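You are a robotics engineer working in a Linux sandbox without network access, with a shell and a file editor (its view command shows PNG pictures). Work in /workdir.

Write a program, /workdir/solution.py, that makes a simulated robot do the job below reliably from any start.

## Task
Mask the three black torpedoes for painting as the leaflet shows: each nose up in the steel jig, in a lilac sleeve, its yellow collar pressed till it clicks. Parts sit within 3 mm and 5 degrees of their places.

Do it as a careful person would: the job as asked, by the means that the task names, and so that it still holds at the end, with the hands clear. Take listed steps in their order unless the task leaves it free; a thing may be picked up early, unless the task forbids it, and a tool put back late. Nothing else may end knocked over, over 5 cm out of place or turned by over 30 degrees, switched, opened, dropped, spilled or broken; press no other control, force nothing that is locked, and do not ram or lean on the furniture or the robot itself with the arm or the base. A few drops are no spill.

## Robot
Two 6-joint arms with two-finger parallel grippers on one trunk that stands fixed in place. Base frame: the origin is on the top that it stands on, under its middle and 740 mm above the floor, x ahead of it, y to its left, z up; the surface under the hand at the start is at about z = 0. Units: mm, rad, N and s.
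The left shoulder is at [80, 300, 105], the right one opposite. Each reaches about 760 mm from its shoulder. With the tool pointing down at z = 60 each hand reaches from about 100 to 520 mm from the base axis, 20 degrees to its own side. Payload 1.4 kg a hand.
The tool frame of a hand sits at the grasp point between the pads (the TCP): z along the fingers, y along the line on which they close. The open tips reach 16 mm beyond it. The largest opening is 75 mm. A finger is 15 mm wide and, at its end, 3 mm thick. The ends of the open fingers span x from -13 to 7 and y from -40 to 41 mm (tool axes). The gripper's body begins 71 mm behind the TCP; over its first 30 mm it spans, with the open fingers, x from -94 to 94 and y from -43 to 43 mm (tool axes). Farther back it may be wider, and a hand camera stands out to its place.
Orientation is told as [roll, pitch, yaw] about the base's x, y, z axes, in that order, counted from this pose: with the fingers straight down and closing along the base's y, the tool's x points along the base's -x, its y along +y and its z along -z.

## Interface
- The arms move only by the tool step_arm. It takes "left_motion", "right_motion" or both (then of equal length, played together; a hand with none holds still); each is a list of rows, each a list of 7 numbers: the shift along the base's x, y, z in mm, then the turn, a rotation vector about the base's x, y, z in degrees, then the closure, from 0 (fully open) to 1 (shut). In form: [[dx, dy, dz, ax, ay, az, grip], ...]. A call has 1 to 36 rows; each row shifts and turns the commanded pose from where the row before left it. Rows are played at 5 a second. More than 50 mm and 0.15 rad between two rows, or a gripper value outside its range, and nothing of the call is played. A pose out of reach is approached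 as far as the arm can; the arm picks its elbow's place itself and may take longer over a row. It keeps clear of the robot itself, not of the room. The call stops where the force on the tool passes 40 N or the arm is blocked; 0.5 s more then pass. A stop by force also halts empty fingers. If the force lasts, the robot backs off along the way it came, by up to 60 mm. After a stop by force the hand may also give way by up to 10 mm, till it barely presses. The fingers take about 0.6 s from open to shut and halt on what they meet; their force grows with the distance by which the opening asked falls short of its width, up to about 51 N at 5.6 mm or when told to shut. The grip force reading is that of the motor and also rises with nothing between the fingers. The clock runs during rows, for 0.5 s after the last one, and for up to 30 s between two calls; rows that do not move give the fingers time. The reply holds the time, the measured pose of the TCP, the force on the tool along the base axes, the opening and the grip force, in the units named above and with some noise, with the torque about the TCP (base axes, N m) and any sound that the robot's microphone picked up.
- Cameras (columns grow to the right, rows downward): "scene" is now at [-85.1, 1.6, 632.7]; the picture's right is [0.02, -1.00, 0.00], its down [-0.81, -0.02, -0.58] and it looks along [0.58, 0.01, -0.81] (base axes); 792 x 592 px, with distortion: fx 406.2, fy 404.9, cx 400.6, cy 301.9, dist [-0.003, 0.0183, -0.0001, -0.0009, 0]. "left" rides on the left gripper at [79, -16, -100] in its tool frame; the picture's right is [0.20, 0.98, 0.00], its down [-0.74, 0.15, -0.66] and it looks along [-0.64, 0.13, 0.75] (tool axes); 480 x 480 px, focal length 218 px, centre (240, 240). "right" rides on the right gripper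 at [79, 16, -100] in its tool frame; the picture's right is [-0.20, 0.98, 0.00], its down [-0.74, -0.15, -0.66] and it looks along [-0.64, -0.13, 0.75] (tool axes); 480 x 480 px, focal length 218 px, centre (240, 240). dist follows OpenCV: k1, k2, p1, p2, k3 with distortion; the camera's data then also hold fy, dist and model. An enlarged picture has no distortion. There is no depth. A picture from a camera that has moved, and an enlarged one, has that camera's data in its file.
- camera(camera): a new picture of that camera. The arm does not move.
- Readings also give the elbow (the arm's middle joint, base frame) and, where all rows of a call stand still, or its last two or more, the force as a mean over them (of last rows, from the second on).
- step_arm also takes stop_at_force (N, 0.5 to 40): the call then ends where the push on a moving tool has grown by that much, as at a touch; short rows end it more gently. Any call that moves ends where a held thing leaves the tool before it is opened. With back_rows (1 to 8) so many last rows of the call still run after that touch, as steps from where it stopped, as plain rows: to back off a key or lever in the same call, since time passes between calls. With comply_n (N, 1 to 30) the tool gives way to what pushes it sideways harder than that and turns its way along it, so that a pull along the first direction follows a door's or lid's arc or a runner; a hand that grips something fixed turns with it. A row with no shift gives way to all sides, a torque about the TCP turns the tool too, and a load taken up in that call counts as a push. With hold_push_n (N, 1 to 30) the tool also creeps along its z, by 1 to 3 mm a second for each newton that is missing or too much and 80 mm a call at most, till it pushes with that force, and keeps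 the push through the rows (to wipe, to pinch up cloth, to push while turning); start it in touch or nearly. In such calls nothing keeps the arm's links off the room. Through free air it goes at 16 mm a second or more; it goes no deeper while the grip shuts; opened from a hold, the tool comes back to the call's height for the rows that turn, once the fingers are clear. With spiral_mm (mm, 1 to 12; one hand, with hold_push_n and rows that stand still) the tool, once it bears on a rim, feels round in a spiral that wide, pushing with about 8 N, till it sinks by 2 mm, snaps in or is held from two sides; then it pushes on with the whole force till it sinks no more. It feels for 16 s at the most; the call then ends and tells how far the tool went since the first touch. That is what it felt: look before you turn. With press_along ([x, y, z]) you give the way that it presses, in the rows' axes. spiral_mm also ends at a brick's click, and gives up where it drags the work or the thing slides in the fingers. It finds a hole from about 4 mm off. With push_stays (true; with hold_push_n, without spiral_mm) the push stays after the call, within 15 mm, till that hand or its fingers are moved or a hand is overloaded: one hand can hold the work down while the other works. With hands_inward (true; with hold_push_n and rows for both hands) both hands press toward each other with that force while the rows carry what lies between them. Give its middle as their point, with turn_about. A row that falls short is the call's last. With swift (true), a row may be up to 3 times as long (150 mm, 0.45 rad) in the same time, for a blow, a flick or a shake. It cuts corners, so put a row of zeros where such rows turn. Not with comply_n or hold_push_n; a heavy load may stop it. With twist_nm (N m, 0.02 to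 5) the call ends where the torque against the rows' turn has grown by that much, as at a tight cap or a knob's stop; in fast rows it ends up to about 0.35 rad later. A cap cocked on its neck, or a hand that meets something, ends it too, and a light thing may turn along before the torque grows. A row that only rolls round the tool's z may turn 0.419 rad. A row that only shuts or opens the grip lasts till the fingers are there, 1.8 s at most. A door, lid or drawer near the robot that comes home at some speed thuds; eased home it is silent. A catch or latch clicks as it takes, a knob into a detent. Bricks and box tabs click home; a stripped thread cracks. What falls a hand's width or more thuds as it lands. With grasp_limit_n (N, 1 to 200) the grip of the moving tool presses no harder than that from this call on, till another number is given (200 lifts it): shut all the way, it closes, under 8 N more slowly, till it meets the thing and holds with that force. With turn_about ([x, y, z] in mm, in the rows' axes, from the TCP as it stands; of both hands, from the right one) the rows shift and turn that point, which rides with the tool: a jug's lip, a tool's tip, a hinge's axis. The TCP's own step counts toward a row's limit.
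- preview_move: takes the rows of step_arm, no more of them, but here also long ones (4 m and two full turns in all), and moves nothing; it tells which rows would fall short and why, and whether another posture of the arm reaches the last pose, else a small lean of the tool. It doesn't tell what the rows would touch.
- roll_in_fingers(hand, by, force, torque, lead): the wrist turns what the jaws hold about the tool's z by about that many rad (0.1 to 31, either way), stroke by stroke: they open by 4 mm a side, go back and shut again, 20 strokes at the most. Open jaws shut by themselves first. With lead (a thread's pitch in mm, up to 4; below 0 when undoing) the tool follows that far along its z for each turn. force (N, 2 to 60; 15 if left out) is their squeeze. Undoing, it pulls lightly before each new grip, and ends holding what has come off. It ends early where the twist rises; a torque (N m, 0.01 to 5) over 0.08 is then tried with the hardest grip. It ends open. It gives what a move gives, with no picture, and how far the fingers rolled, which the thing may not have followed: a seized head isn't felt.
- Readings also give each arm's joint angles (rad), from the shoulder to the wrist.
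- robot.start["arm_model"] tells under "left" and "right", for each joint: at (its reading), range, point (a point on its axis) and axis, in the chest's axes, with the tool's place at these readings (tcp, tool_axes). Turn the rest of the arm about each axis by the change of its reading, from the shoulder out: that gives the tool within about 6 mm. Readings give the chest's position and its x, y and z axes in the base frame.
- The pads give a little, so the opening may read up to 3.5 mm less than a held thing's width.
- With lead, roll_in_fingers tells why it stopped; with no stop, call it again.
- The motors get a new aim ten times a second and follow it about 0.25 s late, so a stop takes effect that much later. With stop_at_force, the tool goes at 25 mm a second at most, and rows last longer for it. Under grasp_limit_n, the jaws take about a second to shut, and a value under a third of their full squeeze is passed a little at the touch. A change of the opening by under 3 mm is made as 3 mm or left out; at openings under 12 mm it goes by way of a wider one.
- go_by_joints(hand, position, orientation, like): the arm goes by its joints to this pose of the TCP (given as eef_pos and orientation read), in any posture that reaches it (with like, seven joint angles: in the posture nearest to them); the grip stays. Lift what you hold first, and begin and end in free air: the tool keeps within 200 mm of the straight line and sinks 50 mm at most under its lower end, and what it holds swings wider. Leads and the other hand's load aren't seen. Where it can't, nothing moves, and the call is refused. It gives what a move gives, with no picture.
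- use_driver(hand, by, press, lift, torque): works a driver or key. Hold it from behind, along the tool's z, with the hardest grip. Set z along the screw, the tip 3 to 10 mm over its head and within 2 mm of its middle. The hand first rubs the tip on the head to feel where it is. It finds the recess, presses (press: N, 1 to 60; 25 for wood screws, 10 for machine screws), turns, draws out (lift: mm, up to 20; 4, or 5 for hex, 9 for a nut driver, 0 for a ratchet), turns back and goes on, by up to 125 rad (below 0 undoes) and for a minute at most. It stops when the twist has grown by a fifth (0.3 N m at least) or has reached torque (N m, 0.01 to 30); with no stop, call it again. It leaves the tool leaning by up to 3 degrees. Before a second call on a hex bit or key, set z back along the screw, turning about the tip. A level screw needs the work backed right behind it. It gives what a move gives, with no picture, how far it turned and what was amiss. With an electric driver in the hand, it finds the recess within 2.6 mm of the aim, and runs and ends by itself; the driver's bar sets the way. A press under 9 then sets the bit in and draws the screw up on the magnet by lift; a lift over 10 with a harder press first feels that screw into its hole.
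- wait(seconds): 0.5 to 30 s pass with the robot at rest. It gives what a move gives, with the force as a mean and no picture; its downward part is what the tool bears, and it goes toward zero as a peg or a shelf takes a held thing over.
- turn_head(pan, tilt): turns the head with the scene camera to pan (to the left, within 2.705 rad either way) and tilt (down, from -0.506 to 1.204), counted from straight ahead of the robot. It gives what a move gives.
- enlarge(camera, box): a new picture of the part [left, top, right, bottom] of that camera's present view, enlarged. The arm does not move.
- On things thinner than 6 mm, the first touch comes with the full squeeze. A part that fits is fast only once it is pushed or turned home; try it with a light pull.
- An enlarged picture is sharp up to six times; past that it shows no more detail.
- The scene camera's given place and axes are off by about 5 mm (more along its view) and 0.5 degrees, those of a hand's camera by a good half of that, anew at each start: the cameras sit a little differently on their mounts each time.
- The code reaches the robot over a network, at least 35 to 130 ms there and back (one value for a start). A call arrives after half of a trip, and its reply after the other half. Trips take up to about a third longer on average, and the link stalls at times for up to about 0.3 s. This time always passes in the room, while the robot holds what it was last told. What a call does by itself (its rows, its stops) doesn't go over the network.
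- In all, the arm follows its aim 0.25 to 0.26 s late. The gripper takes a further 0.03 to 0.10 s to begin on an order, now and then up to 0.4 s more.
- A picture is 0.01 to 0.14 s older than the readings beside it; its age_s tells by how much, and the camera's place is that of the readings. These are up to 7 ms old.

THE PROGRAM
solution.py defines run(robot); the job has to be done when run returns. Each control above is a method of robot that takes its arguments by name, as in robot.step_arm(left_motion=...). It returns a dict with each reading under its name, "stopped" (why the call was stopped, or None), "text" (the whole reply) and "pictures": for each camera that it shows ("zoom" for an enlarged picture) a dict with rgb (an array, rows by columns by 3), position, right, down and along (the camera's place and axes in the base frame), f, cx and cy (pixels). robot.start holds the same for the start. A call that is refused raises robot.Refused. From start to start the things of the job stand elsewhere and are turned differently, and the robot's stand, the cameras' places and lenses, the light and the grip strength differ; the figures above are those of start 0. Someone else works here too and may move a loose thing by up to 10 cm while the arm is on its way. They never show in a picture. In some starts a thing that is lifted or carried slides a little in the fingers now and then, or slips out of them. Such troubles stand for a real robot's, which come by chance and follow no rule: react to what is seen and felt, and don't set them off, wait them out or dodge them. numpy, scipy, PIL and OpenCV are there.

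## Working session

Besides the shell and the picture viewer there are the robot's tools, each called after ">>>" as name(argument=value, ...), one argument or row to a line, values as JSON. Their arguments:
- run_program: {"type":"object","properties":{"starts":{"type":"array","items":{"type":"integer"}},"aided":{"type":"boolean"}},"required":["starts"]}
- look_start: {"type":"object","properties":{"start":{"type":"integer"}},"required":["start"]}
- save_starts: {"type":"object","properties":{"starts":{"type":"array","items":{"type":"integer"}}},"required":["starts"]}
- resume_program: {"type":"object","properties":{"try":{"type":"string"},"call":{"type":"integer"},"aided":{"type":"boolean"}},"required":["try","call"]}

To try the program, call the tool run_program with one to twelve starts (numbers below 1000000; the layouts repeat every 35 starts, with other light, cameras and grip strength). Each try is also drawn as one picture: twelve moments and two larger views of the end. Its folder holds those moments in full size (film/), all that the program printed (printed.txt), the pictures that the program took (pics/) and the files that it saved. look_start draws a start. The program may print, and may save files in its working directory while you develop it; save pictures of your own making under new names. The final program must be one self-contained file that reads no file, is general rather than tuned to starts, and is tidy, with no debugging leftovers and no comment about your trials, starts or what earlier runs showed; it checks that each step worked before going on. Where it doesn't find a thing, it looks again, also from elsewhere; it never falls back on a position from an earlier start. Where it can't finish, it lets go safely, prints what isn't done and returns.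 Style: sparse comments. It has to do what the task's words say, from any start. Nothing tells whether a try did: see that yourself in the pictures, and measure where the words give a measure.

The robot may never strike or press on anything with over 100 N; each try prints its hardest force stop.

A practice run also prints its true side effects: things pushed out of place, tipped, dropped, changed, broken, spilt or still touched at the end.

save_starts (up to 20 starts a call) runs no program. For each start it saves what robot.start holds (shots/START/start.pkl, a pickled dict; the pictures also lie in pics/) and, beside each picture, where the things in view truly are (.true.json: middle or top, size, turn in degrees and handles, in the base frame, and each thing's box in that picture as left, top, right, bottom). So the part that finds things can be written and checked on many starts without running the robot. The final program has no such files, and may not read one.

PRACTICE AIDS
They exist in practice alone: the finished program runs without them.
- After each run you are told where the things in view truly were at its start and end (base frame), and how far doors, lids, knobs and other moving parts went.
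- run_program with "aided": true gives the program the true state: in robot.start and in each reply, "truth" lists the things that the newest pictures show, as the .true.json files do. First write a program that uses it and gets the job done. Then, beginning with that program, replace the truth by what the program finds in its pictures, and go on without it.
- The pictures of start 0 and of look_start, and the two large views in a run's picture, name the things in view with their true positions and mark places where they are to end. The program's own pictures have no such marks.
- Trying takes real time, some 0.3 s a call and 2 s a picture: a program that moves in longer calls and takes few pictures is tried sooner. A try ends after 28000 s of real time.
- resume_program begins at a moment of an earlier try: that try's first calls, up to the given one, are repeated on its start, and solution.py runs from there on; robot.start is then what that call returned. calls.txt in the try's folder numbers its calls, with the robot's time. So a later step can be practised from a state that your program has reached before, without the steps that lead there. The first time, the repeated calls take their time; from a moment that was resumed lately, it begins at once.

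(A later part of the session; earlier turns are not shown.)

>>> run_program(
  starts=[14,19,20,34,33],
  aided=true,
)

```text
start 14: the program ran to its end; ended at 430 s after 317 calls; force stops 0; side effects: none; picture: runs/015_start14/film.png
truly, at the start (base frame, mm): primed torpedo middle [407.0, 80.0, 94.0], turned -90.0 degrees; lilac masking sleeve middle [437.0, -300.0, 59.0], turned -90.0 degrees; primed torpedo middle [372.0, 135.0, 94.0], turned -90.0 degrees; lilac masking sleeve middle [402.0, -355.0, 59.0], turned -90.0 degrees; primed torpedo middle [337.0, 190.0, 94.0], turned -90.0 degrees; lilac masking sleeve middle [367.0, -410.0, 59.0], turned -90.0 degrees; yellow masking collar middle [290.0, -141.0, 16.0], turned 59.0 degrees; yellow masking collar middle [208.0, 16.0, 16.0], turned 139.0 degrees; yellow masking collar middle [271.0, -67.0, 16.0], turned -125.0 degrees; spray jig middle [387.0, -110.0, 33.0], turned -90.0 degrees; masking board middle [357.0, -110.0, 28.0], turned -90.0 degrees; leaflet middle [642.0, -110.0, 133.0], turned -90.0 degrees; blue tray middle [247.0, 635.0, 13.0], turned -90.0 degrees
truly, at the end (base frame, mm): primed torpedo middle [388.0, -175.0, 100.0], turned -75.0 degrees; lilac masking sleeve middle [493.0, -218.0, 19.0], turned -102.0 degrees; primed torpedo middle [387.0, -45.0, 100.0], turned -123.0 degrees; lilac masking sleeve middle [387.0, -111.0, 105.0], turned -60.0 degrees; primed torpedo middle [387.0, -110.0, 100.0], turned -120.0 degrees; lilac masking sleeve middle [387.0, -46.0, 105.0], turned -59.0 degrees; yellow masking collar middle [290.0, -141.0, 16.0], turned 59.0 degrees; yellow masking collar middle [208.0, 16.0, 16.0], turned 139.0 degrees; yellow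 masking collar middle [271.0, -67.0, 16.0], turned -125.0 degrees; blue tray middle [247.0, 635.0, 13.0], turned -90.0 degrees; spray jig middle [387.0, -110.0, 33.0], turned -90.0 degrees; masking board middle [357.0, -110.0, 28.0], turned -90.0 degrees
dropped on purpose
dropped on purpose
no sleeve is within reach
no sleeve is within reach
no sleeve is within reach
Not done: right socket: no sleeve, no collar; middle socket: no collar; left socket: no collar

start 19: the program ran to its end; ended at 166 s after 153 calls; force stops 0; side effects: none; picture: runs/015_start19/film.png
truly, at the start (base frame, mm): primed torpedo middle [406.0, 75.0, 94.0], turned -90.0 degrees; lilac masking sleeve middle [434.0, -306.0, 59.0], turned -90.0 degrees; primed torpedo middle [371.0, 130.0, 94.0], turned -90.0 degrees; lilac masking sleeve middle [399.0, -361.0, 59.0], turned -51.0 degrees; primed torpedo middle [337.0, 185.0, 94.0], turned -91.0 degrees; lilac masking sleeve middle [364.0, -415.0, 59.0], turned -90.0 degrees; yellow masking collar middle [205.0, -16.0, 16.0], turned -63.0 degrees; yellow masking collar middle [239.0, -349.0, 16.0], turned -147.0 degrees; yellow masking collar middle [313.0, -434.0, 16.0], turned -109.0 degrees; blue tray middle [247.0, 635.0, 13.0], turned -90.0 degrees; spray jig middle [385.0, -115.0, 33.0], turned -90.0 degrees; masking board middle [355.0, -115.0, 28.0], turned -90.0 degrees
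truly, at the end (base frame, mm): primed torpedo middle [388.0, 34.0, 18.0], turned -66.0 degrees; lilac masking sleeve middle [434.0, -306.0, 59.0], turned -90.0 degrees; primed torpedo middle [385.0, -51.0, 100.0], turned -122.0 degrees; lilac masking sleeve middle [399.0, -361.0, 59.0], turned -51.0 degrees; primed torpedo middle [385.0, -115.0, 100.0], turned -122.0 degrees; lilac masking sleeve middle [364.0, -415.0, 59.0], turned -90.0 degrees; yellow masking collar middle [205.0, -16.0, 16.0], turned -63.0 degrees; yellow masking collar middle [239.0, -349.0, 16.0], turned -147.0 degrees; yellow masking collar middle [313.0, -434.0, 16.0], turned -109.0 degrees; blue tray middle [247.0, 635.0, 13.0], turned -90.0 degrees; spray jig middle [385.0, -115.0, 33.0], turned -90.0 degrees; masking board middle [355.0, -115.0, 28.0], turned -90.0 degrees
dropped on purpose
no torpedo is within reach
no torpedo is within reach
no torpedo is within reach
no torpedo is within reach
Not done: right socket: no torpedo, no sleeve, no collar; middle socket: no sleeve, no collar; left socket: no sleeve, no collar

start 20: the program ran to its end; ended at 227 s after 207 calls; force stops 0; side effects: none; picture: runs/015_start20/film.png
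truly, at the start (base frame, mm): primed torpedo middle [357.0, 180.0, 94.0], turned -90.0 degrees; lilac masking sleeve middle [387.0, -200.0, 59.0], turned -90.0 degrees; primed torpedo middle [322.0, 235.0, 94.0], turned -90.0 degrees; lilac masking sleeve middle [352.0, -255.0, 59.0], turned -90.0 degrees; primed torpedo middle [288.0, 290.0, 94.0], turned -84.0 degrees; lilac masking sleeve middle [317.0, -310.0, 59.0], turned -90.0 degrees; yellow masking collar middle [207.0, 84.0, 16.0], turned 77.0 degrees; yellow masking collar middle [242.0, 34.0, 16.0], turned 44.0 degrees; yellow masking collar middle [247.0, -338.0, 16.0], turned -135.0 degrees; spray jig middle [337.0, -10.0, 33.0], turned -90.0 degrees; masking board middle [307.0, -10.0, 28.0], turned -90.0 degrees; leaflet middle [592.0, -10.0, 133.0], turned -90.0 degrees
truly, at the end (base frame, mm): primed torpedo middle [337.0, 55.0, 100.0], turned -97.0 degrees; lilac masking sleeve middle [387.0, -200.0, 59.0], turned -90.0 degrees; primed torpedo middle [408.0, 216.0, 39.0], turned -104.0 degrees; lilac masking sleeve middle [352.0, -255.0, 59.0], turned -90.0 degrees; primed torpedo middle [337.0, -75.0, 100.0], turned -91.0 degrees; lilac masking sleeve middle [317.0, -310.0, 59.0], turned -90.0 degrees; yellow masking collar middle [207.0, 84.0, 16.0], turned 77.0 degrees; yellow masking collar middle [242.0, 34.0, 16.0], turned 44.0 degrees; yellow masking collar middle [247.0, -338.0, 16.0], turned -135.0 degrees
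dropped on purpose
no torpedo is within reach
no torpedo is within reach
no torpedo is within reach
Not done: right socket: no sleeve, no collar; middle socket: no torpedo, no sleeve, no collar; left socket: no sleeve, no collar

start 34: the program ran to its end; ended at 164 s after 139 calls; force stops 0; side effects: none; picture: runs/015_start34/film.png
truly, at the start (base frame, mm): primed torpedo middle [357.0, 130.0, 94.0], turned -90.0 degrees; lilac masking sleeve middle [385.0, -250.0, 59.0], turned -90.0 degrees; primed torpedo middle [322.0, 185.0, 94.0], turned -90.0 degrees; lilac masking sleeve middle [352.0, -305.0, 59.0], turned -90.0 degrees; primed torpedo middle [287.0, 240.0, 94.0], turned -105.0 degrees; lilac masking sleeve middle [317.0, -360.0, 59.0], turned -90.0 degrees; yellow masking collar middle [159.0, -10.0, 16.0], turned -99.0 degrees; yellow masking collar middle [205.0, -299.0, 16.0], turned 154.0 degrees; yellow masking collar middle [160.0, -177.0, 16.0], turned -178.0 degrees; spray jig middle [337.0, -60.0, 33.0], turned -90.0 degrees; masking board middle [307.0, -60.0, 28.0], turned -90.0 degrees; leaflet middle [592.0, -60.0, 133.0], turned -90.0 degrees
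truly, at the end (base frame, mm): primed torpedo middle [337.0, 5.0, 100.0], turned -113.0 degrees; lilac masking sleeve middle [387.0, -250.0, 59.0], turned -90.0 degrees; primed torpedo middle [337.0, -60.0, 100.0], turned -111.0 degrees; lilac masking sleeve middle [352.0, -305.0, 59.0], turned -90.0 degrees; primed torpedo middle [362.0, 225.0, 18.0], turned -75.0 degrees; lilac masking sleeve middle [317.0, -360.0, 59.0], turned -90.0 degrees; yellow masking collar middle [159.0, -10.0, 16.0], turned -99.0 degrees; yellow masking collar middle [205.0, -299.0, 16.0], turned 154.0 degrees; yellow masking collar middle [160.0, -177.0, 16.0], turned -178.0 degrees; spray jig middle [337.0, -60.0, 33.0], turned -90.0 degrees
dropped on purpose
no torpedo is within reach
no torpedo is within reach
no torpedo is within reach
Not done: right socket: no torpedo, no sleeve, no collar; middle socket: no sleeve, no collar; left socket: no sleeve, no collar

start 33: the program ran to its end; ended at 680 s after 509 calls; force stops 0; side effects: none; picture: runs/015_start33/film.png
truly, at the start (base frame, mm): primed torpedo middle [357.0, -20.0, 94.0], turned -90.0 degrees; lilac masking sleeve middle [387.0, -400.0, 59.0], turned -90.0 degrees; primed torpedo middle [322.0, 35.0, 94.0], turned -90.0 degrees; lilac masking sleeve middle [352.0, -455.0, 59.0], turned -90.0 degrees; primed torpedo middle [287.0, 90.0, 94.0], turned -90.0 degrees; yellow masking collar middle [236.0, -17.0, 16.0], turned 128.0 degrees; yellow masking collar middle [134.0, -166.0, 16.0], turned -5.0 degrees; yellow masking collar middle [180.0, -166.0, 16.0], turned 155.0 degrees; spray jig middle [337.0, -210.0, 33.0], turned -90.0 degrees; masking board middle [307.0, -210.0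, 28.0], turned -90.0 degrees; leaflet middle [592.0, -210.0, 133.0], turned -90.0 degrees; blue tray middle [197.0, 535.0, 13.0], turned -90.0 degrees
truly, at the end (base frame, mm): primed torpedo middle [337.0, -145.0, 100.0], turned -120.0 degrees; lilac masking sleeve middle [337.0, -275.0, 105.0], turned -57.0 degrees; primed torpedo middle [337.0, -275.0, 100.0], turned -68.0 degrees; lilac masking sleeve middle [337.0, -210.0, 105.0], turned -69.0 degrees; primed torpedo middle [337.0, -210.0, 100.0], turned -118.0 degrees; lilac masking sleeve middle [337.0, -145.0, 105.0], turned -56.0 degrees; yellow masking collar middle [337.0, -145.0, 160.0], turned 112.0 degrees; yellow masking collar middle [337.0, -275.0, 160.0], turned -130.0 degrees; yellow masking collar middle [337.0, -210.0, 160.0], turned 128.0 degrees; spray jig middle [337.0, -210.0, 33.0], turned -90.0 degrees; masking board middle [307.0, -210.0, 28.0], turned -90.0 degrees; blue tray middle [197.0, 535.0, 13.0], turned -90.0 degrees; leaflet middle [592.0, -210.0, 133.0], turned -90.0 degrees
dropped on purpose
dropped on purpose
the collar is not where it was
dropped on purpose
All three torpedoes are masked.
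```

```bash
cd /workdir && ls && wc -l src/*.py && cat build.sh
```

```text
__pycache__
build.sh
dev.py
devlib.py
e1.py
e2.py
ed.py
explib.py
ins.py
kin.py
low.py
matchstat.py
mont.py
old
pics
pics.py
rep.sh
runs
shapefit.py
shots
solution.py
src
start0
vis.py
x1.py
x_drop.py
  176 src/a_geometry.py
   67 src/b_shapes.py
  165 src/c_sight.py
  296 src/d_bench.py
  162 src/e_arm.py
  117 src/f_paths.py
  256 src/g_hand.py
  114 src/h_fitting.py
  155 src/i_job.py
 1508 total
#!/bin/bash
cd /workdir; if [ "$1" = final ]; then cat src/*.py > solution.py; else cat src/*.py dev.py $@ > solution.py; fi; python3 -m py_compile solution.py
```

```bash
cd /workdir && cat src/a_geometry.py src/b_shapes.py
```

```text
"""Masks three torpedoes: each into the jig, then a sleeve over it, then a collar pressed on.

Lengths are mm. Poses are 4 x 4 matrices; a part's origin is the middle of its foot, z its axis.
"""
import itertools
import re
from collections import namedtuple

import cv2
import numpy as np
from scipy.optimize import least_squares
from scipy.spatial.transform import Rotation

X, Y, Z = np.eye(3)
DEG = np.pi / 180
DOWN = np.diag([-1.0, 1.0, -1.0])
inv, norm = np.linalg.inv, np.linalg.norm


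class Trouble(Exception):
    """A step did not work."""


# ---------------------------------------------------------------- geometry

def unit(v):
    return v / np.maximum(norm(v, axis=-1, keepdims=True), 1e-9)


def turn(vector):
    return Rotation.from_rotvec(vector).as_matrix()


def turn_of(matrix):
    return Rotation.from_matrix(matrix).as_rotvec()


def turn_between(a, b):
    across = np.cross(a, b)
    return turn(unit(across) * np.arctan2(norm(across), a @ b))


def pose_of(place=(0, 0, 0), axes=np.eye(3)):
    place = np.asarray(place, float)
    pose = np.zeros(np.broadcast_shapes(place.shape[:-1], axes.shape[:-2]) + (4, 4))
    pose[..., :3, :3], pose[..., :3, 3], pose[..., 3, 3] = axes, place, 1
    return pose


def carry(pose, points):
    return np.asarray(points, float) @ pose[:3, :3].T + pose[:3, 3]


def shifted(pose, by):
    return pose_of(by) @ pose


def twist(x, pivot):
    """The motion that shifts the pivot by x[:3] and turns about it by x[3:]."""
    axes = turn(x[3:])
    return pose_of(pivot + x[:3] - axes @ pivot, axes)


def difference(a, b):
    """Shift and turn that lead from pose b to pose a."""
    spin = turn_of(a[..., :3, :3] @ np.swapaxes(b[..., :3, :3], -1, -2))
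    return np.concatenate([a[..., :3, 3] - b[..., :3, 3], spin], -1)


def between(a, b, step):
    """Poses on the straight way from a to b, without a."""
    d = difference(b, a)
    count = max(1, int(np.ceil(max(norm(d[:3]), 280 * norm(d[3:])) / step)))
    share = np.arange(1, count + 1)[:, None] / count
    return pose_of(a[:3, 3] + share * d[:3], turn(share * d[3:]) @ a[:3, :3])


def tool_axes(heading, tilt):
    """The tool leaning forward from straight down by tilt, towards heading."""
    return turn(heading * Z) @ turn(-tilt * Y) @ DOWN


def heading_of(v):
    return np.arctan2(v[1], v[0])


def wrap(angle):
    return (angle + np.pi) % (2 * np.pi) - np.pi


def spread_of(shift, degrees, axes=np.eye(3)):
    """Square root of a pose's covariance, from deviations along and about the given axes."""
    sizes = np.r_[np.broadcast_to(shift, 3), np.broadcast_to(degrees, 3) * DEG]
    return np.kron(np.eye(2), axes) * sizes


class Chain:
    """An arm's kinematics. Angles count from the upper arm upright and the tool level ahead."""

    JOINTS = [0, 1, 3, 4, 5, 6]
    ZERO = np.array([0, 0, np.pi / 2, 0, np.pi / 2, 0])
    AXES = np.array([Z, Y, Y, Y, Z, X])
    LEAST_BEND = 0.4

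    def __init__(self, model, chest):
        points = np.array(model["point"])[self.JOINTS] + chest
        axes = unit(np.array(model["axis"])[self.JOINTS])
        motion = np.eye(4)
        for j, angle in enumerate(self.ZERO - np.array(model["at"])[self.JOINTS]):
            step = twist(np.r_[0, 0, 0, axes[j] * angle], points[j])
            points[j], axes[j] = carry(motion, points[j]), motion[:3, :3] @ axes[j]
            motion = motion @ step
        signs = np.sign(np.sum(axes * self.AXES, 1))[:, None]
        self.limits = np.sort((np.array(model["range"])[self.JOINTS] - self.ZERO[:, None]) * signs)
        tcp = carry(motion, np.add(model["tcp"], chest))
        points[4:] = points[4, 0], 0, points[5, 2]
        points[:, 1] = tcp[1] = points[0, 1]
        self.points, self.base = points, points[0]
        self.tool = pose_of(tcp, tool_axes(0, np.pi / 2))
        self.bones = np.diff(points[:5], axis=0) @ [1, 0, 1j]
        self.limits[2, 0] = np.angle(self.bones[2] / self.bones[1]) + self.LEAST_BEND

    def links(self, q):
        """How each link has moved from its place at zero angles."""
        motion, motions = np.eye(4), []
        for j, point in enumerate(self.points):
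            axes = turn(q[..., j, None] * self.AXES[j])
            motion = motion @ pose_of(point - axes @ point, axes)
            motions.append(motion)
        return motions

    def forward(self, q):
        return self.links(q)[-1] @ self.tool

    def inverse(self, pose):
        """Joint angles; beyond the arm's length the elbow comes out past its limit."""
        axes = pose[..., :3, :3] @ self.tool[:3, :3].T
        wrist = pose[..., :3, 3] + axes @ (self.points[4] - self.tool[:3, 3]) - self.base
        yaw = np.arctan2(wrist[..., 1], wrist[..., 0])
        rest = turn(-yaw[..., None] * Z) @ axes
        pitch = np.arctan2(-rest[..., 2, 0], rest[..., 0, 0])
        neck, upper, fore, last = self.bones
        span = (norm(wrist[..., :2], axis=-1) + 1j * wrist[..., 2]
                - neck - last * np.exp(-1j * pitch))
        cosine = (abs(span) ** 2 - abs(upper) ** 2 - abs(fore) ** 2) / (2 * abs(upper * fore))
        elbow = np.arccos(np.clip(cosine, -1, 0.98)) + np.angle(fore / upper)
        shoulder = np.angle((upper + fore * np.exp(-1j * elbow)) / span)
        return np.stack([yaw, shoulder, np.where(cosine < 1.05, elbow, -2.0),
                         pitch - shoulder - elbow, np.arcsin(np.clip(rest[..., 1, 0], -1, 1)),
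                         np.arctan2(-rest[..., 1, 2], rest[..., 1, 1])], -1)

    def room(self, q):
        """The least distance of a joint from its limit."""
        return np.minimum(q - self.limits[:, 0], self.limits[:, 1] - q).min(-1)

    def jacobian(self, q, point):
        columns = []
        for motion, origin, axis in zip(self.links(q), self.points, self.AXES):
            axis = motion[:3, :3] @ axis
            columns.append(np.r_[np.cross(axis, point - carry(motion, origin)), axis])
        return np.array(columns).T

    def weight(self, q):
        """Rough torque of the arm's own weight on each joint, in N m."""
        p = self.points
        centres = [p[0], (p[1] + p[2]) / 2, (p[2] + p[3]) / 2, p[4] + 40 * Z, p[4] + 35 * X,
                   p[4] + 70 * X]
        load, moment, torques = 0, 0, []
        for j, motion in reversed(list(enumerate(self.links(q)))):
            newtons = (0, 13, 10, 4.5, 4, 7)[j]
            load, moment = load + newtons, moment + newtons * (motion @ np.r_[centres[j], 1])
            lever = (moment - load * (motion @ np.r_[p[j], 1]))[..., :3]
            torques.append(np.sum(np.cross(lever, -Z) * (motion[..., :3, :3] @ self.AXES[j]), -1))
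        return np.stack(torques[::-1], -1) / 1000


# ---------------------------------------------------------------- shapes

# A convex piece of a shape: its corners, what tells it from its ground, the spacing of its
# outline's samples and the spans of height in which that outline counts.
Piece = namedtuple("Piece", "points colour spacing spans", defaults=[((-np.inf, np.inf),)])
Kind = namedtuple("Kind", "name length radius shape")
DARK, YELLOW, LILAC = range(3)


def lathe(profile, x=0.0, y=0.0):
    angles = np.arange(72) * 5 * DEG
    return np.array([[x + r * np.cos(a), y + r * np.sin(a), z] for z, r in profile for a in angles])


def box(*spans):
    return np.array(list(itertools.product(*spans)), float)


BOARD_Z = 10.0
JIG_TOP, SOCKET_TOP, SOCKET_FLOOR = 21.4, 45.4, 6.0
# The jig's top, the board and the table: height, middle and half size in the jig's frame.
LEVELS = [(JIG_TOP, (0, 0), (40, 110)), (0, (-30, 0), (180, 380)), (-BOARD_Z, (0, 0), (np.inf,) * 2)]
HEAD_POLE = (np.array([(0.0, 0.0, 0.0), (-30.0, 0.0, 600.0)]), 50)
STANDS = {"torpedo": (18, 18, 46), "sleeve": (7, 7, 25)}
SOCKETS = (-65.0, 0.0, 65.0)
JIG = ([Piece(box((-39.9, 39.9), (-109.7, 109.7), (0.3, JIG_TOP)), DARK, 5)]
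       + [Piece(lathe([(JIG_TOP, 12.35), (SOCKET_TOP, 12.35)], y=y), YELLOW, 2, [(28, 50)])
          for y in SOCKETS]
       + [Piece(lathe([(SOCKET_TOP, 8.7)], y=y), DARK, 2.5) for y in SOCKETS])
TORPEDO = Kind("torpedo", 168.0, 7.5, [Piece(
    lathe([(0, 7.5), (146, 7.5), (150, 7.35), (154, 6.95), (158, 6.25), (162, 5.1), (165, 3.5),
           (167, 1.6), (167.8, 0.2)]), DARK, 1.5, [(-1, 6), (42, 170)])])
SLEEVE = Kind("sleeve", 98.0, 9.5, [Piece(lathe([(0, 9.5), (98, 9.5)]), LILAC, 1.5)])
COLLAR = Kind("collar", 12.0, 11.7, [Piece(lathe([(0, 11.7), (12, 11.7)]), YELLOW, 1)])
KINDS = (TORPEDO, SLEEVE, COLLAR)
# Where a sleeve's and a collar's foot belong, counted from the torpedo's tail.
SLEEVE_SEAT = SOCKET_TOP - SOCKET_FLOOR
COLLAR_SEAT = SLEEVE_SEAT + SLEEVE.length
FINGERTIP = np.array([6.0, 0.0, 15.5])


def fingers(gap):
    """The two fingertips in the tool's frame."""
    tip = [(7, 0, 14), (7, 2.85, 14), (-4.6, 0, 14), (-4.6, 2.7, 14)]
    knee = [(6.8, 0, -13.2), (6.8, 7.7, -13.2), (-25.5, 0, -13.2), (-25.5, 2, -13.2)]
    root = [(6.6, 0, -42), (6.6, 20.6, -42), (-47.5, 0, -42), (-47.5, 2, -42)]
    return [Piece((np.array(corners) + gap / 2 * Y) * [1, side, 1], DARK, 0.7, [span])
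            for side in (1, -1)
            for corners, span in ((tip + knee, (-13, 15)), (knee + root, (-32, -13.4)))]


def end_for_end(kind):
    return pose_of(kind.length * Z, turn(np.pi * X))


def squeezed(kind, gap):
    """A part's shape between the fingers, which close along its y."""
    scale = [1, 1 if kind is TORPEDO else min(1, (gap + 0.6) / 2 / kind.radius), 1]
    return [piece._replace(points=piece.points * scale) for piece in kind.shape]


def section(shape, low, high):
    """The shape with only the outline between two heights."""
    return [piece._replace(spans=[(max(a, low), min(b, high)) for a, b in piece.spans])
            for piece in shape]
```

```bash
cd /workdir && cat src/c_sight.py src/d_bench.py
```

```text
# ---------------------------------------------------------------- sight

Fit = namedtuple("Fit", "pose spread match seen")


class View:
    """A picture without distortion, and the pose of its camera."""

    def __init__(self, picture, correction=np.eye(4)):
        axes = np.array([picture["right"], picture["down"], picture["along"]]).T
        self.pose = correction @ pose_of(picture["position"], turn(turn_of(axes)))
        self.f, self.centre = picture["f"], np.array([picture["cx"], picture["cy"]]) - 0.5
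        self.size = np.array(picture["rgb"].shape[1::-1])
        self.rgb = cv2.GaussianBlur(np.asarray(picture["rgb"], np.float32), (0, 0), 0.8)
        red, green, blue = cv2.split(np.log(self.rgb + 10))
        # Darkness, yellowness and lilacness, each scaled so that 1 is a clear difference.
        self.colours = cv2.merge([-(red + green + blue) / 0.9, (red + green - 2 * blue) / 0.7,
                                  (red + blue - 2 * green) / 0.24])

    @property
    def place(self):
        return self.pose[:3, 3]

    def depth(self, points):
        return (points - self.place) @ self.pose[:3, 2]

    def pixel(self, points):
        local = (points - self.place) @ self.pose[:3, :3]
        return self.centre + self.f * local[..., :2] / np.maximum(local[..., 2:], 1)

    def ray(self, pixels):
        flat = (np.asarray(pixels, float) - self.centre) / self.f
        return unit(flat @ self.pose[:3, :2].T + self.pose[:3, 2])

    def at_height(self, pixels, z):
        ray = self.ray(pixels)
        return self.place + ray * (z - self.place[2]) / np.minimum(ray[..., 2:], -1e-3)

    def shows(self, points, border=3):
        pixels = self.pixel(points)
        return ((pixels > border) & (pixels < self.size - 1 - border)).all(-1)


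def sample(image, pixels):
    pixels = pixels.astype(np.float32)
    return cv2.remap(image, pixels[..., 0], pixels[..., 1], cv2.INTER_LINEAR,
                     borderMode=cv2.BORDER_REPLICATE)


def outline(view, shape, pose):
    """Points of the outline in view, their outward normals and colours, and their share of all."""
    points, tangents, colours = [], [], []
    eye = carry(inv(pose), view.place)
    for piece in shape:
        rays = piece.points - eye
        rays = rays @ turn_between(Z, unit(unit(rays).mean(0)))
        flat = 1000 * rays[:, :2] / np.maximum(rays[:, 2:], 1)
        hull = cv2.convexHull(flat.astype(np.float32), returnPoints=False).ravel()
        loop = piece.points[np.r_[hull, hull[0]]]
        sides = np.diff(loop, axis=0)
        ends = np.r_[0, np.cumsum(norm(sides, axis=1))]
        marks = np.arange(piece.spacing / 2, ends[-1], piece.spacing)
        index = np.searchsorted(ends, marks) - 1
        along = unit(sides[index])
        found = loop[index] + along * (marks - ends[index])[:, None]
        keep = np.any([(found[:, 2] >= a) & (found[:, 2] <= b) for a, b in piece.spans], 0)
        points.append(found[keep])
        tangents.append(along[keep])
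        colours.append(np.full(keep.sum(), piece.colour))
    points = carry(pose, np.vstack(points))
    along = unit(view.pixel(points + 0.1 * np.vstack(tangents) @ pose[:3, :3].T)
                 - view.pixel(points))
    keep = view.shows(points)
    return (points[keep], (along[:, ::-1] * [1, -1])[keep], np.concatenate(colours)[keep],
            keep.sum() / max(len(keep), 1))


def contrast(view, pixels, normals, colours, width):
    """How much more of their colour lies inside than outside; pixels is points by tries by 2."""
    step = width * normals[:, None]
    both = sample(view.colours, pixels - step) - sample(view.colours, pixels + step)
    return both[np.arange(len(colours)), :, colours]


def nearest_edges(view, pixels, normals, colours, reach):
    """Distance along each normal to the best edge within reach, and whether there is one."""
    steps = np.arange(-reach - 1, reach + 1.1, 0.5)
    line = pixels[:, None] + steps[:, None] * normals[:, None]
    rgb = sample(view.rgb, line)
    slope = norm(rgb[:, 2:] - rgb[:, :-2], axis=2)
    right = np.clip(contrast(view, line[:, 2:-2], normals, colours, 2), 0, 1)
    peak = (slope[:, 1:-1] >= slope[:, :-2]) & (slope[:, 1:-1] >= slope[:, 2:]) & (right > 0.35)
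    merit = peak * right * np.sqrt(slope[:, 1:-1]) / (1 + (steps[2:-2] / reach) ** 2)
    rows, best = np.arange(len(pixels)), merit.argmax(1)
    a, b, c = (slope[rows, best + k] for k in range(3))
    return steps[best + 2] + 0.25 * (a - c) / np.minimum(a - 2 * b + c, -1e-6), peak[rows, best]


def fit(view, shape, pose, spread, pivot=None, slack=0.0):
    """Moves a pose, within its spread about the pivot, till the outline lies on the picture's edges.

    The camera may itself be off by about slack mm. The result has the narrowed spread, the share
    of the outline in view that lies on an edge (match) and the share that is in view (seen).
    """
    pivot = pose[:3, 3] if pivot is None else pivot
    count = spread.shape[1]
    state, width = np.zeros(count + 3), 2.0
    for stage in range(7):
        x = spread @ state[:count]
        points, normals, colours, seen = outline(view, shape, twist(x, pivot) @ pose)
        if len(points) < 12:
            return Fit(pose, spread, 0.0, 0.0)
        pixels = view.pixel(points)
        scale = view.f / np.median(view.depth(points))
        moves = spread[:3].T + np.cross(spread[3:].T, (points - pivot - x[:3])[:, None])
        flow = np.concatenate([(view.pixel(points[:, None] + 1e-3 * moves) - pixels[:, None]) * 1e3,
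                               np.tile(slack * scale * np.eye(2), (len(points), 1, 1)),
                               max(0.25, 0.1 * scale) * normals[:, None]], 1)
        pixels = pixels + state[count:] @ flow[:, count:]
        slopes = np.einsum("nkd,nd->nk", flow, normals)
        if stage == 0:
            state, width = coarse_state(view, pixels, normals, colours, flow, scale)
            continue
        reach = max(2.0, 0.4 * scale, width * (3, 2, 1, 0.5, 0, 0)[stage - 1])
        gaps, found = nearest_edges(view, pixels, normals, colours, round(reach))
        gaps, change = np.where(found, gaps, 0), np.zeros_like(state)
        noise = max(reach / 3, 0.03 * scale * np.sqrt(len(points)))
        for _ in range(6):
            weights = found / (1 + ((gaps - slopes @ change) / (reach / 4)) ** 2) / noise ** 2
            information = slopes.T * weights @ slopes + np.eye(count + 3)
            change = np.linalg.solve(information, slopes.T @ (weights * gaps) - state)
        state = state + change
    match = np.mean(found & (abs(gaps - slopes @ change) < max(1.0, 0.25 * scale)))
    narrowed = spread @ np.linalg.cholesky(inv(information)[:count, :count])
    return Fit(twist(spread @ state[:count], pivot) @ pose, narrowed, match, seen)


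def coarse_state(view, pixels, normals, colours, flow, scale):
    """Searches a grid over the two ways in which the outline is least certain."""
    sizes, ways = np.linalg.eigh(np.einsum("nkd,nld->kl", flow, flow) / len(flow))
    sizes, ways = np.sqrt(np.maximum(sizes[-2:], 1e-6)), ways[:, -2:]
    width = max(2.0, 0.8 * scale, sizes[1] / 9)
    ticks = [np.arange(-n, n + 1) * width / size
             for size, n in zip(sizes, (3.2 * sizes / width).astype(int))]
    states = np.array(list(itertools.product(*ticks))) @ ways.T
    merit = np.clip(contrast(view, pixels[:, None] + states @ flow, normals, colours, width), -1, 1)
    return states[np.argmax(merit.mean(0) - 0.004 * np.sum(states ** 2, 1))], width


def snap(robot, camera, lens, points):
    """A new picture without distortion, enlarged around the points if there are any."""
    low, high = np.zeros(2), lens.size.astype(float)
    if points is not None:
        pixels = np.clip(lens.pixel(np.asarray(points)), low, high)
        size = lens.size * max(1 / 6, (np.ptp(pixels, axis=0) / lens.size).max())
        low = np.clip((pixels.min(0) + pixels.max(0) - size) / 2, 0, high - size)
        high = low + size
    corners = [int(round(v)) for v in (*low, *high)]
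    return robot.enlarge(camera=camera, box=corners)["pictures"]["zoom"]


def around(points, margin):
    return (np.reshape(points, (-1, 1, 3)) + margin * np.vstack([np.eye(3), -np.eye(3)])).reshape(-1, 3)


# ---------------------------------------------------------------- the bench

class Part:
    def __init__(self, kind, pose, match=1.0):
        self.kind, self.pose, self.match = kind, pose, match

    @property
    def ends(self):
        return carry(self.pose, [0 * Z, self.kind.length * Z])

    @property
    def middle(self):
        return self.ends.mean(0)

    @property
    def upright(self):
        return self.pose[2, 2] > 0.9

    @property
    def ground(self):
        """The height of what it rests on."""
        return self.pose[2, 3] if self.upright else self.middle[2] - self.kind.radius

    @property
    def shape(self):
        """What shows of it: a standing torpedo has its tail in a block."""
        sunk = self.kind is TORPEDO and self.upright
        return section(self.kind.shape, 52 if sunk else -1, 200)


def lying_axes(axis):
    """Axes of a lying part, x downward."""
    down = unit(axis * axis[2] - Z)
    return np.array([down, np.cross(axis, down), axis]).T


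class Bench:
    """What the scene camera knows: the jig, what is stacked in its sockets, and the loose parts."""

    def __init__(self, robot):
        self.robot = robot
        self.lens = View(robot.start["pictures"]["scene"])
        self.correction = np.eye(4)
        self.jig, self.back = None, None
        self.stacks = [{} for _ in SOCKETS]
        self.loose, self.in_hand, self.stands = [], [], []

    def look(self, points=None):
        return View(snap(self.robot, "scene", self.lens, points), self.correction)

    def turn_head(self, pan, tilt):
        self.robot.turn_head(pan=float(pan), tilt=float(tilt))
        self.correction = np.eye(4)
        self.lens = View(self.robot.camera(camera="scene")["pictures"]["scene"])

    def socket(self, index, height=SOCKET_TOP):
        return self.jig @ pose_of([0, SOCKETS[index], height])

    def seat(self, kind, index):
        """Where a part belongs, and the height over that at which it starts to go on."""
        if kind is TORPEDO:
            return self.socket(index, SOCKET_FLOOR), SOCKET_TOP - SOCKET_FLOOR
        height = SLEEVE_SEAT if kind is SLEEVE else COLLAR_SEAT
        return self.stacks[index]["torpedo"].pose @ pose_of(height * Z), TORPEDO.length - height

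    def sway(self, index):
        """How far a torpedo stands off its socket's axis at the collar's top."""
        top = (COLLAR_SEAT + COLLAR.length) * Z
        return carry(self.stacks[index]["torpedo"].pose, top) - carry(self.socket(index, SOCKET_FLOOR), top)

    def lacking(self, kind):
        return [k for k, stack in enumerate(self.stacks) if kind.name not in stack]

    def missing(self, kind):
        """How many parts of a kind are not accounted for."""
        return len(self.lacking(kind)) - sum(part.kind is kind for part in self.loose + self.in_hand)

    @property
    def parts(self):
        return self.loose + [part for stack in self.stacks for part in stack.values()]

    def face_the_jig(self):
        """Turns the head to the jig and corrects the camera so that the jig stands level."""
        for pan in (0, -0.5, 0.5, -1, 1):
            self.turn_head(pan, 0.9)
            found = self.find_jig(spread_of(8, [0.7, 0.7, 3]))
            if found is not None:
                break
        else:
            raise Trouble("the jig was not found")
        self.turn_head(heading_of(found[:3, 3] - self.lens.place), 0.9)
        found = self.check_jig(found, spread_of(8, 0.7))
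        if found is None:
            raise Trouble("the jig was lost from sight")
        level = twist(np.r_[0, 0, 0, turn_of(turn_between(found[:3, 2], Z))], self.lens.place)
        middle = (level @ found)[:3, 3]
        ray = middle - self.lens.place
        self.correction = shifted(level, ray * (BOARD_Z - middle[2]) / ray[2])
        self.lens.pose = self.correction @ self.lens.pose
        self.jig = self.correction @ found
        self.back = self.jig[0, 3] + 160

    @property
    def jig_shape(self):
        return JIG[:4] + [bore for bore, stack in zip(JIG[4:], self.stacks) if not stack]

    def check_jig(self, pose, spread):
        view = self.look(around(carry(pose, JIG[0].points), 35))
        found = fit(view, self.jig_shape, fit(view, self.jig_shape, pose, spread).pose, spread)
        return found.pose if found.match > 0.5 else None

    def find_jig(self, spread):
        """Looks for brass spots in a row at the sockets' pitch."""
        view = self.look()
        spots = view.at_height(yellow_spots(view), BOARD_Z + (JIG_TOP + SOCKET_TOP) / 2)
        rows = [(norm(a + c - 2 * b) + abs(norm(c - a) - np.ptp(SOCKETS)), b, c - a)
                for a, b, c in itertools.permutations(spots[norm(spots, axis=1) < 750], 3)
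                if c[1] > a[1]]
        for misfit, middle, along in sorted(rows, key=lambda row: row[0])[:4]:
            if misfit < 25:
                guess = pose_of([*middle[:2], BOARD_Z], turn((heading_of(along) - np.pi / 2) * Z))
                found = self.check_jig(guess, spread)
                if found is not None:
                    return found
        return None

    def survey(self, in_hand):
        level = spread_of([6, 6, 0], [0, 0, 3])
        jig = self.check_jig(self.jig, level)
        jig = self.find_jig(level) if jig is None else jig
        if jig is None:
            raise Trouble("the jig was lost from sight")
        self.jig, self.in_hand = jig, in_hand
        self.stacks = [self.inspect(index) for index in range(len(SOCKETS))]
        view = self.look()
        self.loose = [part for part in self.loose if is_still_there(view, part)]
        self.search(self, view)

    def inspect(self, index):
        """The parts in a socket, by name."""
        seat = self.socket(index, SOCKET_FLOOR)
        view = self.look(around(carry(seat, [20 * Z, 190 * Z]), 22))
        lean = spread_of([0.2, 0.2, 0.3], [1.5, 1.5, 0])
        pivot = self.socket(index, 25)[:3, 3]
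        nose = fit(view, section(TORPEDO.shape, 155, 200), seat, lean, pivot)
        bare = fit(view, section(TORPEDO.shape, 50, 200), seat, lean, pivot)
        if bare.match > 0.8:
            return {"torpedo": Part(TORPEDO, bare.pose)}
        if nose.match < 0.5:
            return {}
        stack = {}
        for kind, height in ((SLEEVE, SLEEVE_SEAT), (COLLAR, COLLAR_SEAT)):
            found = fit(view, kind.shape, nose.pose @ pose_of(height * Z), spread_of([0.7, 0.7, 6], 0.7))
            if found.match > 0.5:
                stack[kind.name] = Part(kind, found.pose)
        if stack or bare.match > 0.5:
            stack["torpedo"] = Part(TORPEDO, nose.pose)
        return stack

    def search(self, camera, view):
        """Looks for the missing parts in a view; of doubtful finds, the best are kept."""
        for kind in KINDS:
            wanted, found = max(0, self.missing(kind)), []
            for guesses in itertools.islice(self.guesses(view, kind), wanted + 4 if wanted else 0):
                part = self.check_guesses(camera, [self.grounded(view, guess) for guess in guesses])
                if part.match > 0.6 and all(norm(part.middle - p.middle) > 12 for p in self.parts + found):
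                    found.append(part)
                if sum(part.match > 0.85 for part in found) == wanted:
                    break
            self.loose += sorted(found, key=lambda part: -part.match)[:wanted]
        for part in self.loose:
            new = all(norm(pose[:3, 3] - part.ends[0]) > 5 for pose, _ in self.stands)
            if new and part.upright and part.kind.name in STANDS:
                self.stands.append((pose_of(part.ends[0]), STANDS[part.kind.name]))

    @staticmethod
    def check_guesses(camera, guesses):
        view = camera.look(around([guess.ends for guess in guesses], 25))
        return max((settled_fit(view, guess) for guess in guesses),
                   key=lambda part: part.match + 0.1 * part.upright)

    def within_reach(self, points):
        return (points[..., 0] > 0) & (points[..., 0] < self.back) & (abs(points[..., 1]) < 750)

    def grounded(self, view, part):
        """A part guessed at the board's height, moved along the line of sight onto what is there."""
        ray = part.middle - view.place
        for rise, middle, half in LEVELS:
            by = ray * rise / ray[2]
            if (abs(carry(inv(self.jig), part.middle + by)[:2] - middle) < half).all():
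                break
        return Part(part.kind, shifted(part.pose, by))

    def guesses(self, view, kind):
        """For each patch of the kind's colour, best first, the ways that a part might be there."""
        blank = np.ones(view.rgb.shape[:2], np.float32)
        for part in self.parts:
            blot(blank, view, carry(part.pose, part.kind.shape[0].points))
        for piece in JIG[1:4]:
            blot(blank, view, carry(self.jig, piece.points))
        if kind is COLLAR:
            for spot in yellow_spots(view, blank):
                flat, rolled = (view.at_height(spot, BOARD_Z + z) for z in (7, kind.radius))
                if self.within_reach(flat):
                    ways = [lying_axes(turn(a * DEG * Z) @ X) for a in range(0, 180, 20)]
                    yield ([Part(kind, pose_of(flat - 7 * Z))]
                           + [Part(kind, pose_of(rolled, way) @ pose_of(-6 * Z)) for way in ways])
            return
        spots = carry(self.jig, box(range(-190, 131, 40), range(-360, 361, 40), [0]))
        spots = view.pixel(spots[view.shows(spots)])
        board = sample(view.colours, spots[None]) if len(spots) > 20 else view.colours
        dark, yellow, lilac = cv2.split(view.colours - np.median(board, (0, 1)))
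        mask = np.clip((dark - 2.3) * (abs(yellow) < 0.8) if kind is TORPEDO else lilac - 0.3, 0, 1)
        while True:
            rods = [best_rod(view, mask, blank, kind, upright, self.within_reach)
                    for upright in (True, False)]
            merit, best = max(rods, key=lambda rod: rod[0])
            if merit < 0.35:
                return
            parts = [part for value, part in rods if value > merit - 0.25
                     and norm(view.pixel(part.middle) - view.pixel(best.middle)) < 25]
            yield parts + [Part(kind, part.pose @ end_for_end(kind)) for part in parts
                           if kind is TORPEDO and not part.upright]
            blot(blank, view, carry(best.pose, kind.shape[0].points))

    def obstacles(self, without=()):
        """Boxes (pose, half sizes) and rods (ends, radius) to keep clear of."""
        boxes, rods = [(pose_of(-500 * Z), [np.inf, np.inf, 500])], [HEAD_POLE]
        if self.jig is None:
            return boxes, rods
        boxes += [(self.jig @ pose_of([*middle, top - 50]), [*half, 50]) for top, middle, half in LEVELS[:2]]
        boxes += [(pose_of([self.back + 100, self.jig[1, 3], 0]), [100, 260, 280]), *self.stands]
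        rods += [([self.socket(k, z)[:3, 3] for z in (20, 36)], 14) for k in range(len(SOCKETS))]
        for part in self.parts:
            if part not in without:
                inset = min(part.kind.radius - 2, part.kind.length / 2 - 1) * part.pose[:3, 2]
                rods.append((part.ends + [inset, -inset], part.kind.radius + 1))
        return boxes, rods


def yellow_spots(view, blank=1.0):
    """Middles of the yellow patches, the yellowest first."""
    yellow = (view.colours[..., YELLOW] - np.median(view.colours[..., YELLOW])) * blank
    mask = cv2.morphologyEx((yellow > 1.7).astype(np.uint8), cv2.MORPH_CLOSE, np.ones((3, 3)))
    count, labels, stats, _ = cv2.connectedComponentsWithStats(mask)
    order = sorted((k for k in range(1, count) if 8 < stats[k, 4] < 900),
                   key=lambda k: -yellow[labels == k].mean())
    return stats[order, :2] + (stats[order, 2:4] - 1) / 2


def blot(image, view, points):
    hull = cv2.convexHull(view.pixel(points).round().astype(np.int32))
    cv2.fillConvexPoly(image, hull, 0)
    cv2.polylines(image, [hull], True, 0, 2)


def best_rod(view, mask, blank, kind, upright, within_reach):
    """The standing or lying part that covers the mask best, and its merit."""
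    sunk = 48 if upright and kind is TORPEDO else 0
    middle, length = (kind.length + sunk) / 2, kind.length - sunk
    centres = view.at_height(np.argwhere(mask * blank > 0.6)[:, ::-1],
                             BOARD_Z + (middle if upright else kind.radius))
    centres = centres[within_reach(centres)]
    centres = centres[::1 + len(centres) // 12000]
    best = (-1.0, Part(kind, np.eye(4)))
    axes = [Z] if upright else [turn(a * DEG * Z) @ X for a in range(0, 180, 5)]
    for axis in axes if len(centres) else []:
        side = (kind.radius + 4) * unit(np.cross(axis, centres - view.place))[:, None]
        line = centres[:, None] + np.linspace(-0.46, 0.46, 10)[:, None] * length * axis
        beyond = centres[:, None] + np.outer([-1, 1], axis) * (length / 2 + kind.radius + 3)
        inside = sample(mask * blank, view.pixel(line)).mean(1)
        outside = sample(mask, view.pixel(np.hstack([line + side, line - side, beyond]))).mean(1)
        k = np.argmax(inside - outside)
        if inside[k] - outside[k] > best[0]:
            pose = pose_of(centres[k] - middle * axis, np.eye(3) if upright else lying_axes(axis))
            best = (inside[k] - outside[k], Part(kind, pose))
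    return best


def settled_fit(view, part):
    """Fits a part that stands or lies at rest."""
    if part.upright:
        lean = 0.7 if part.kind is TORPEDO else 0.2
        spread, pivot = spread_of([4, 4, 0.5], [lean, lean, 0]), part.ends[0]
    else:
        sizes = ([1, 5, 5], [8, 1, 0]) if part.kind is COLLAR else ([4, 5, 6], [3, 3, 0])
        spread, pivot = spread_of(*sizes, part.pose[:3, :3]), part.middle
    found = fit(view, part.shape, part.pose, spread, pivot)
    return Part(part.kind, found.pose, found.match * found.seen)


def is_still_there(view, part):
    found = settled_fit(view, part)
    return found.match > (0.65 if part.upright else 0.85) and norm(found.middle - part.middle) < 1.5
```

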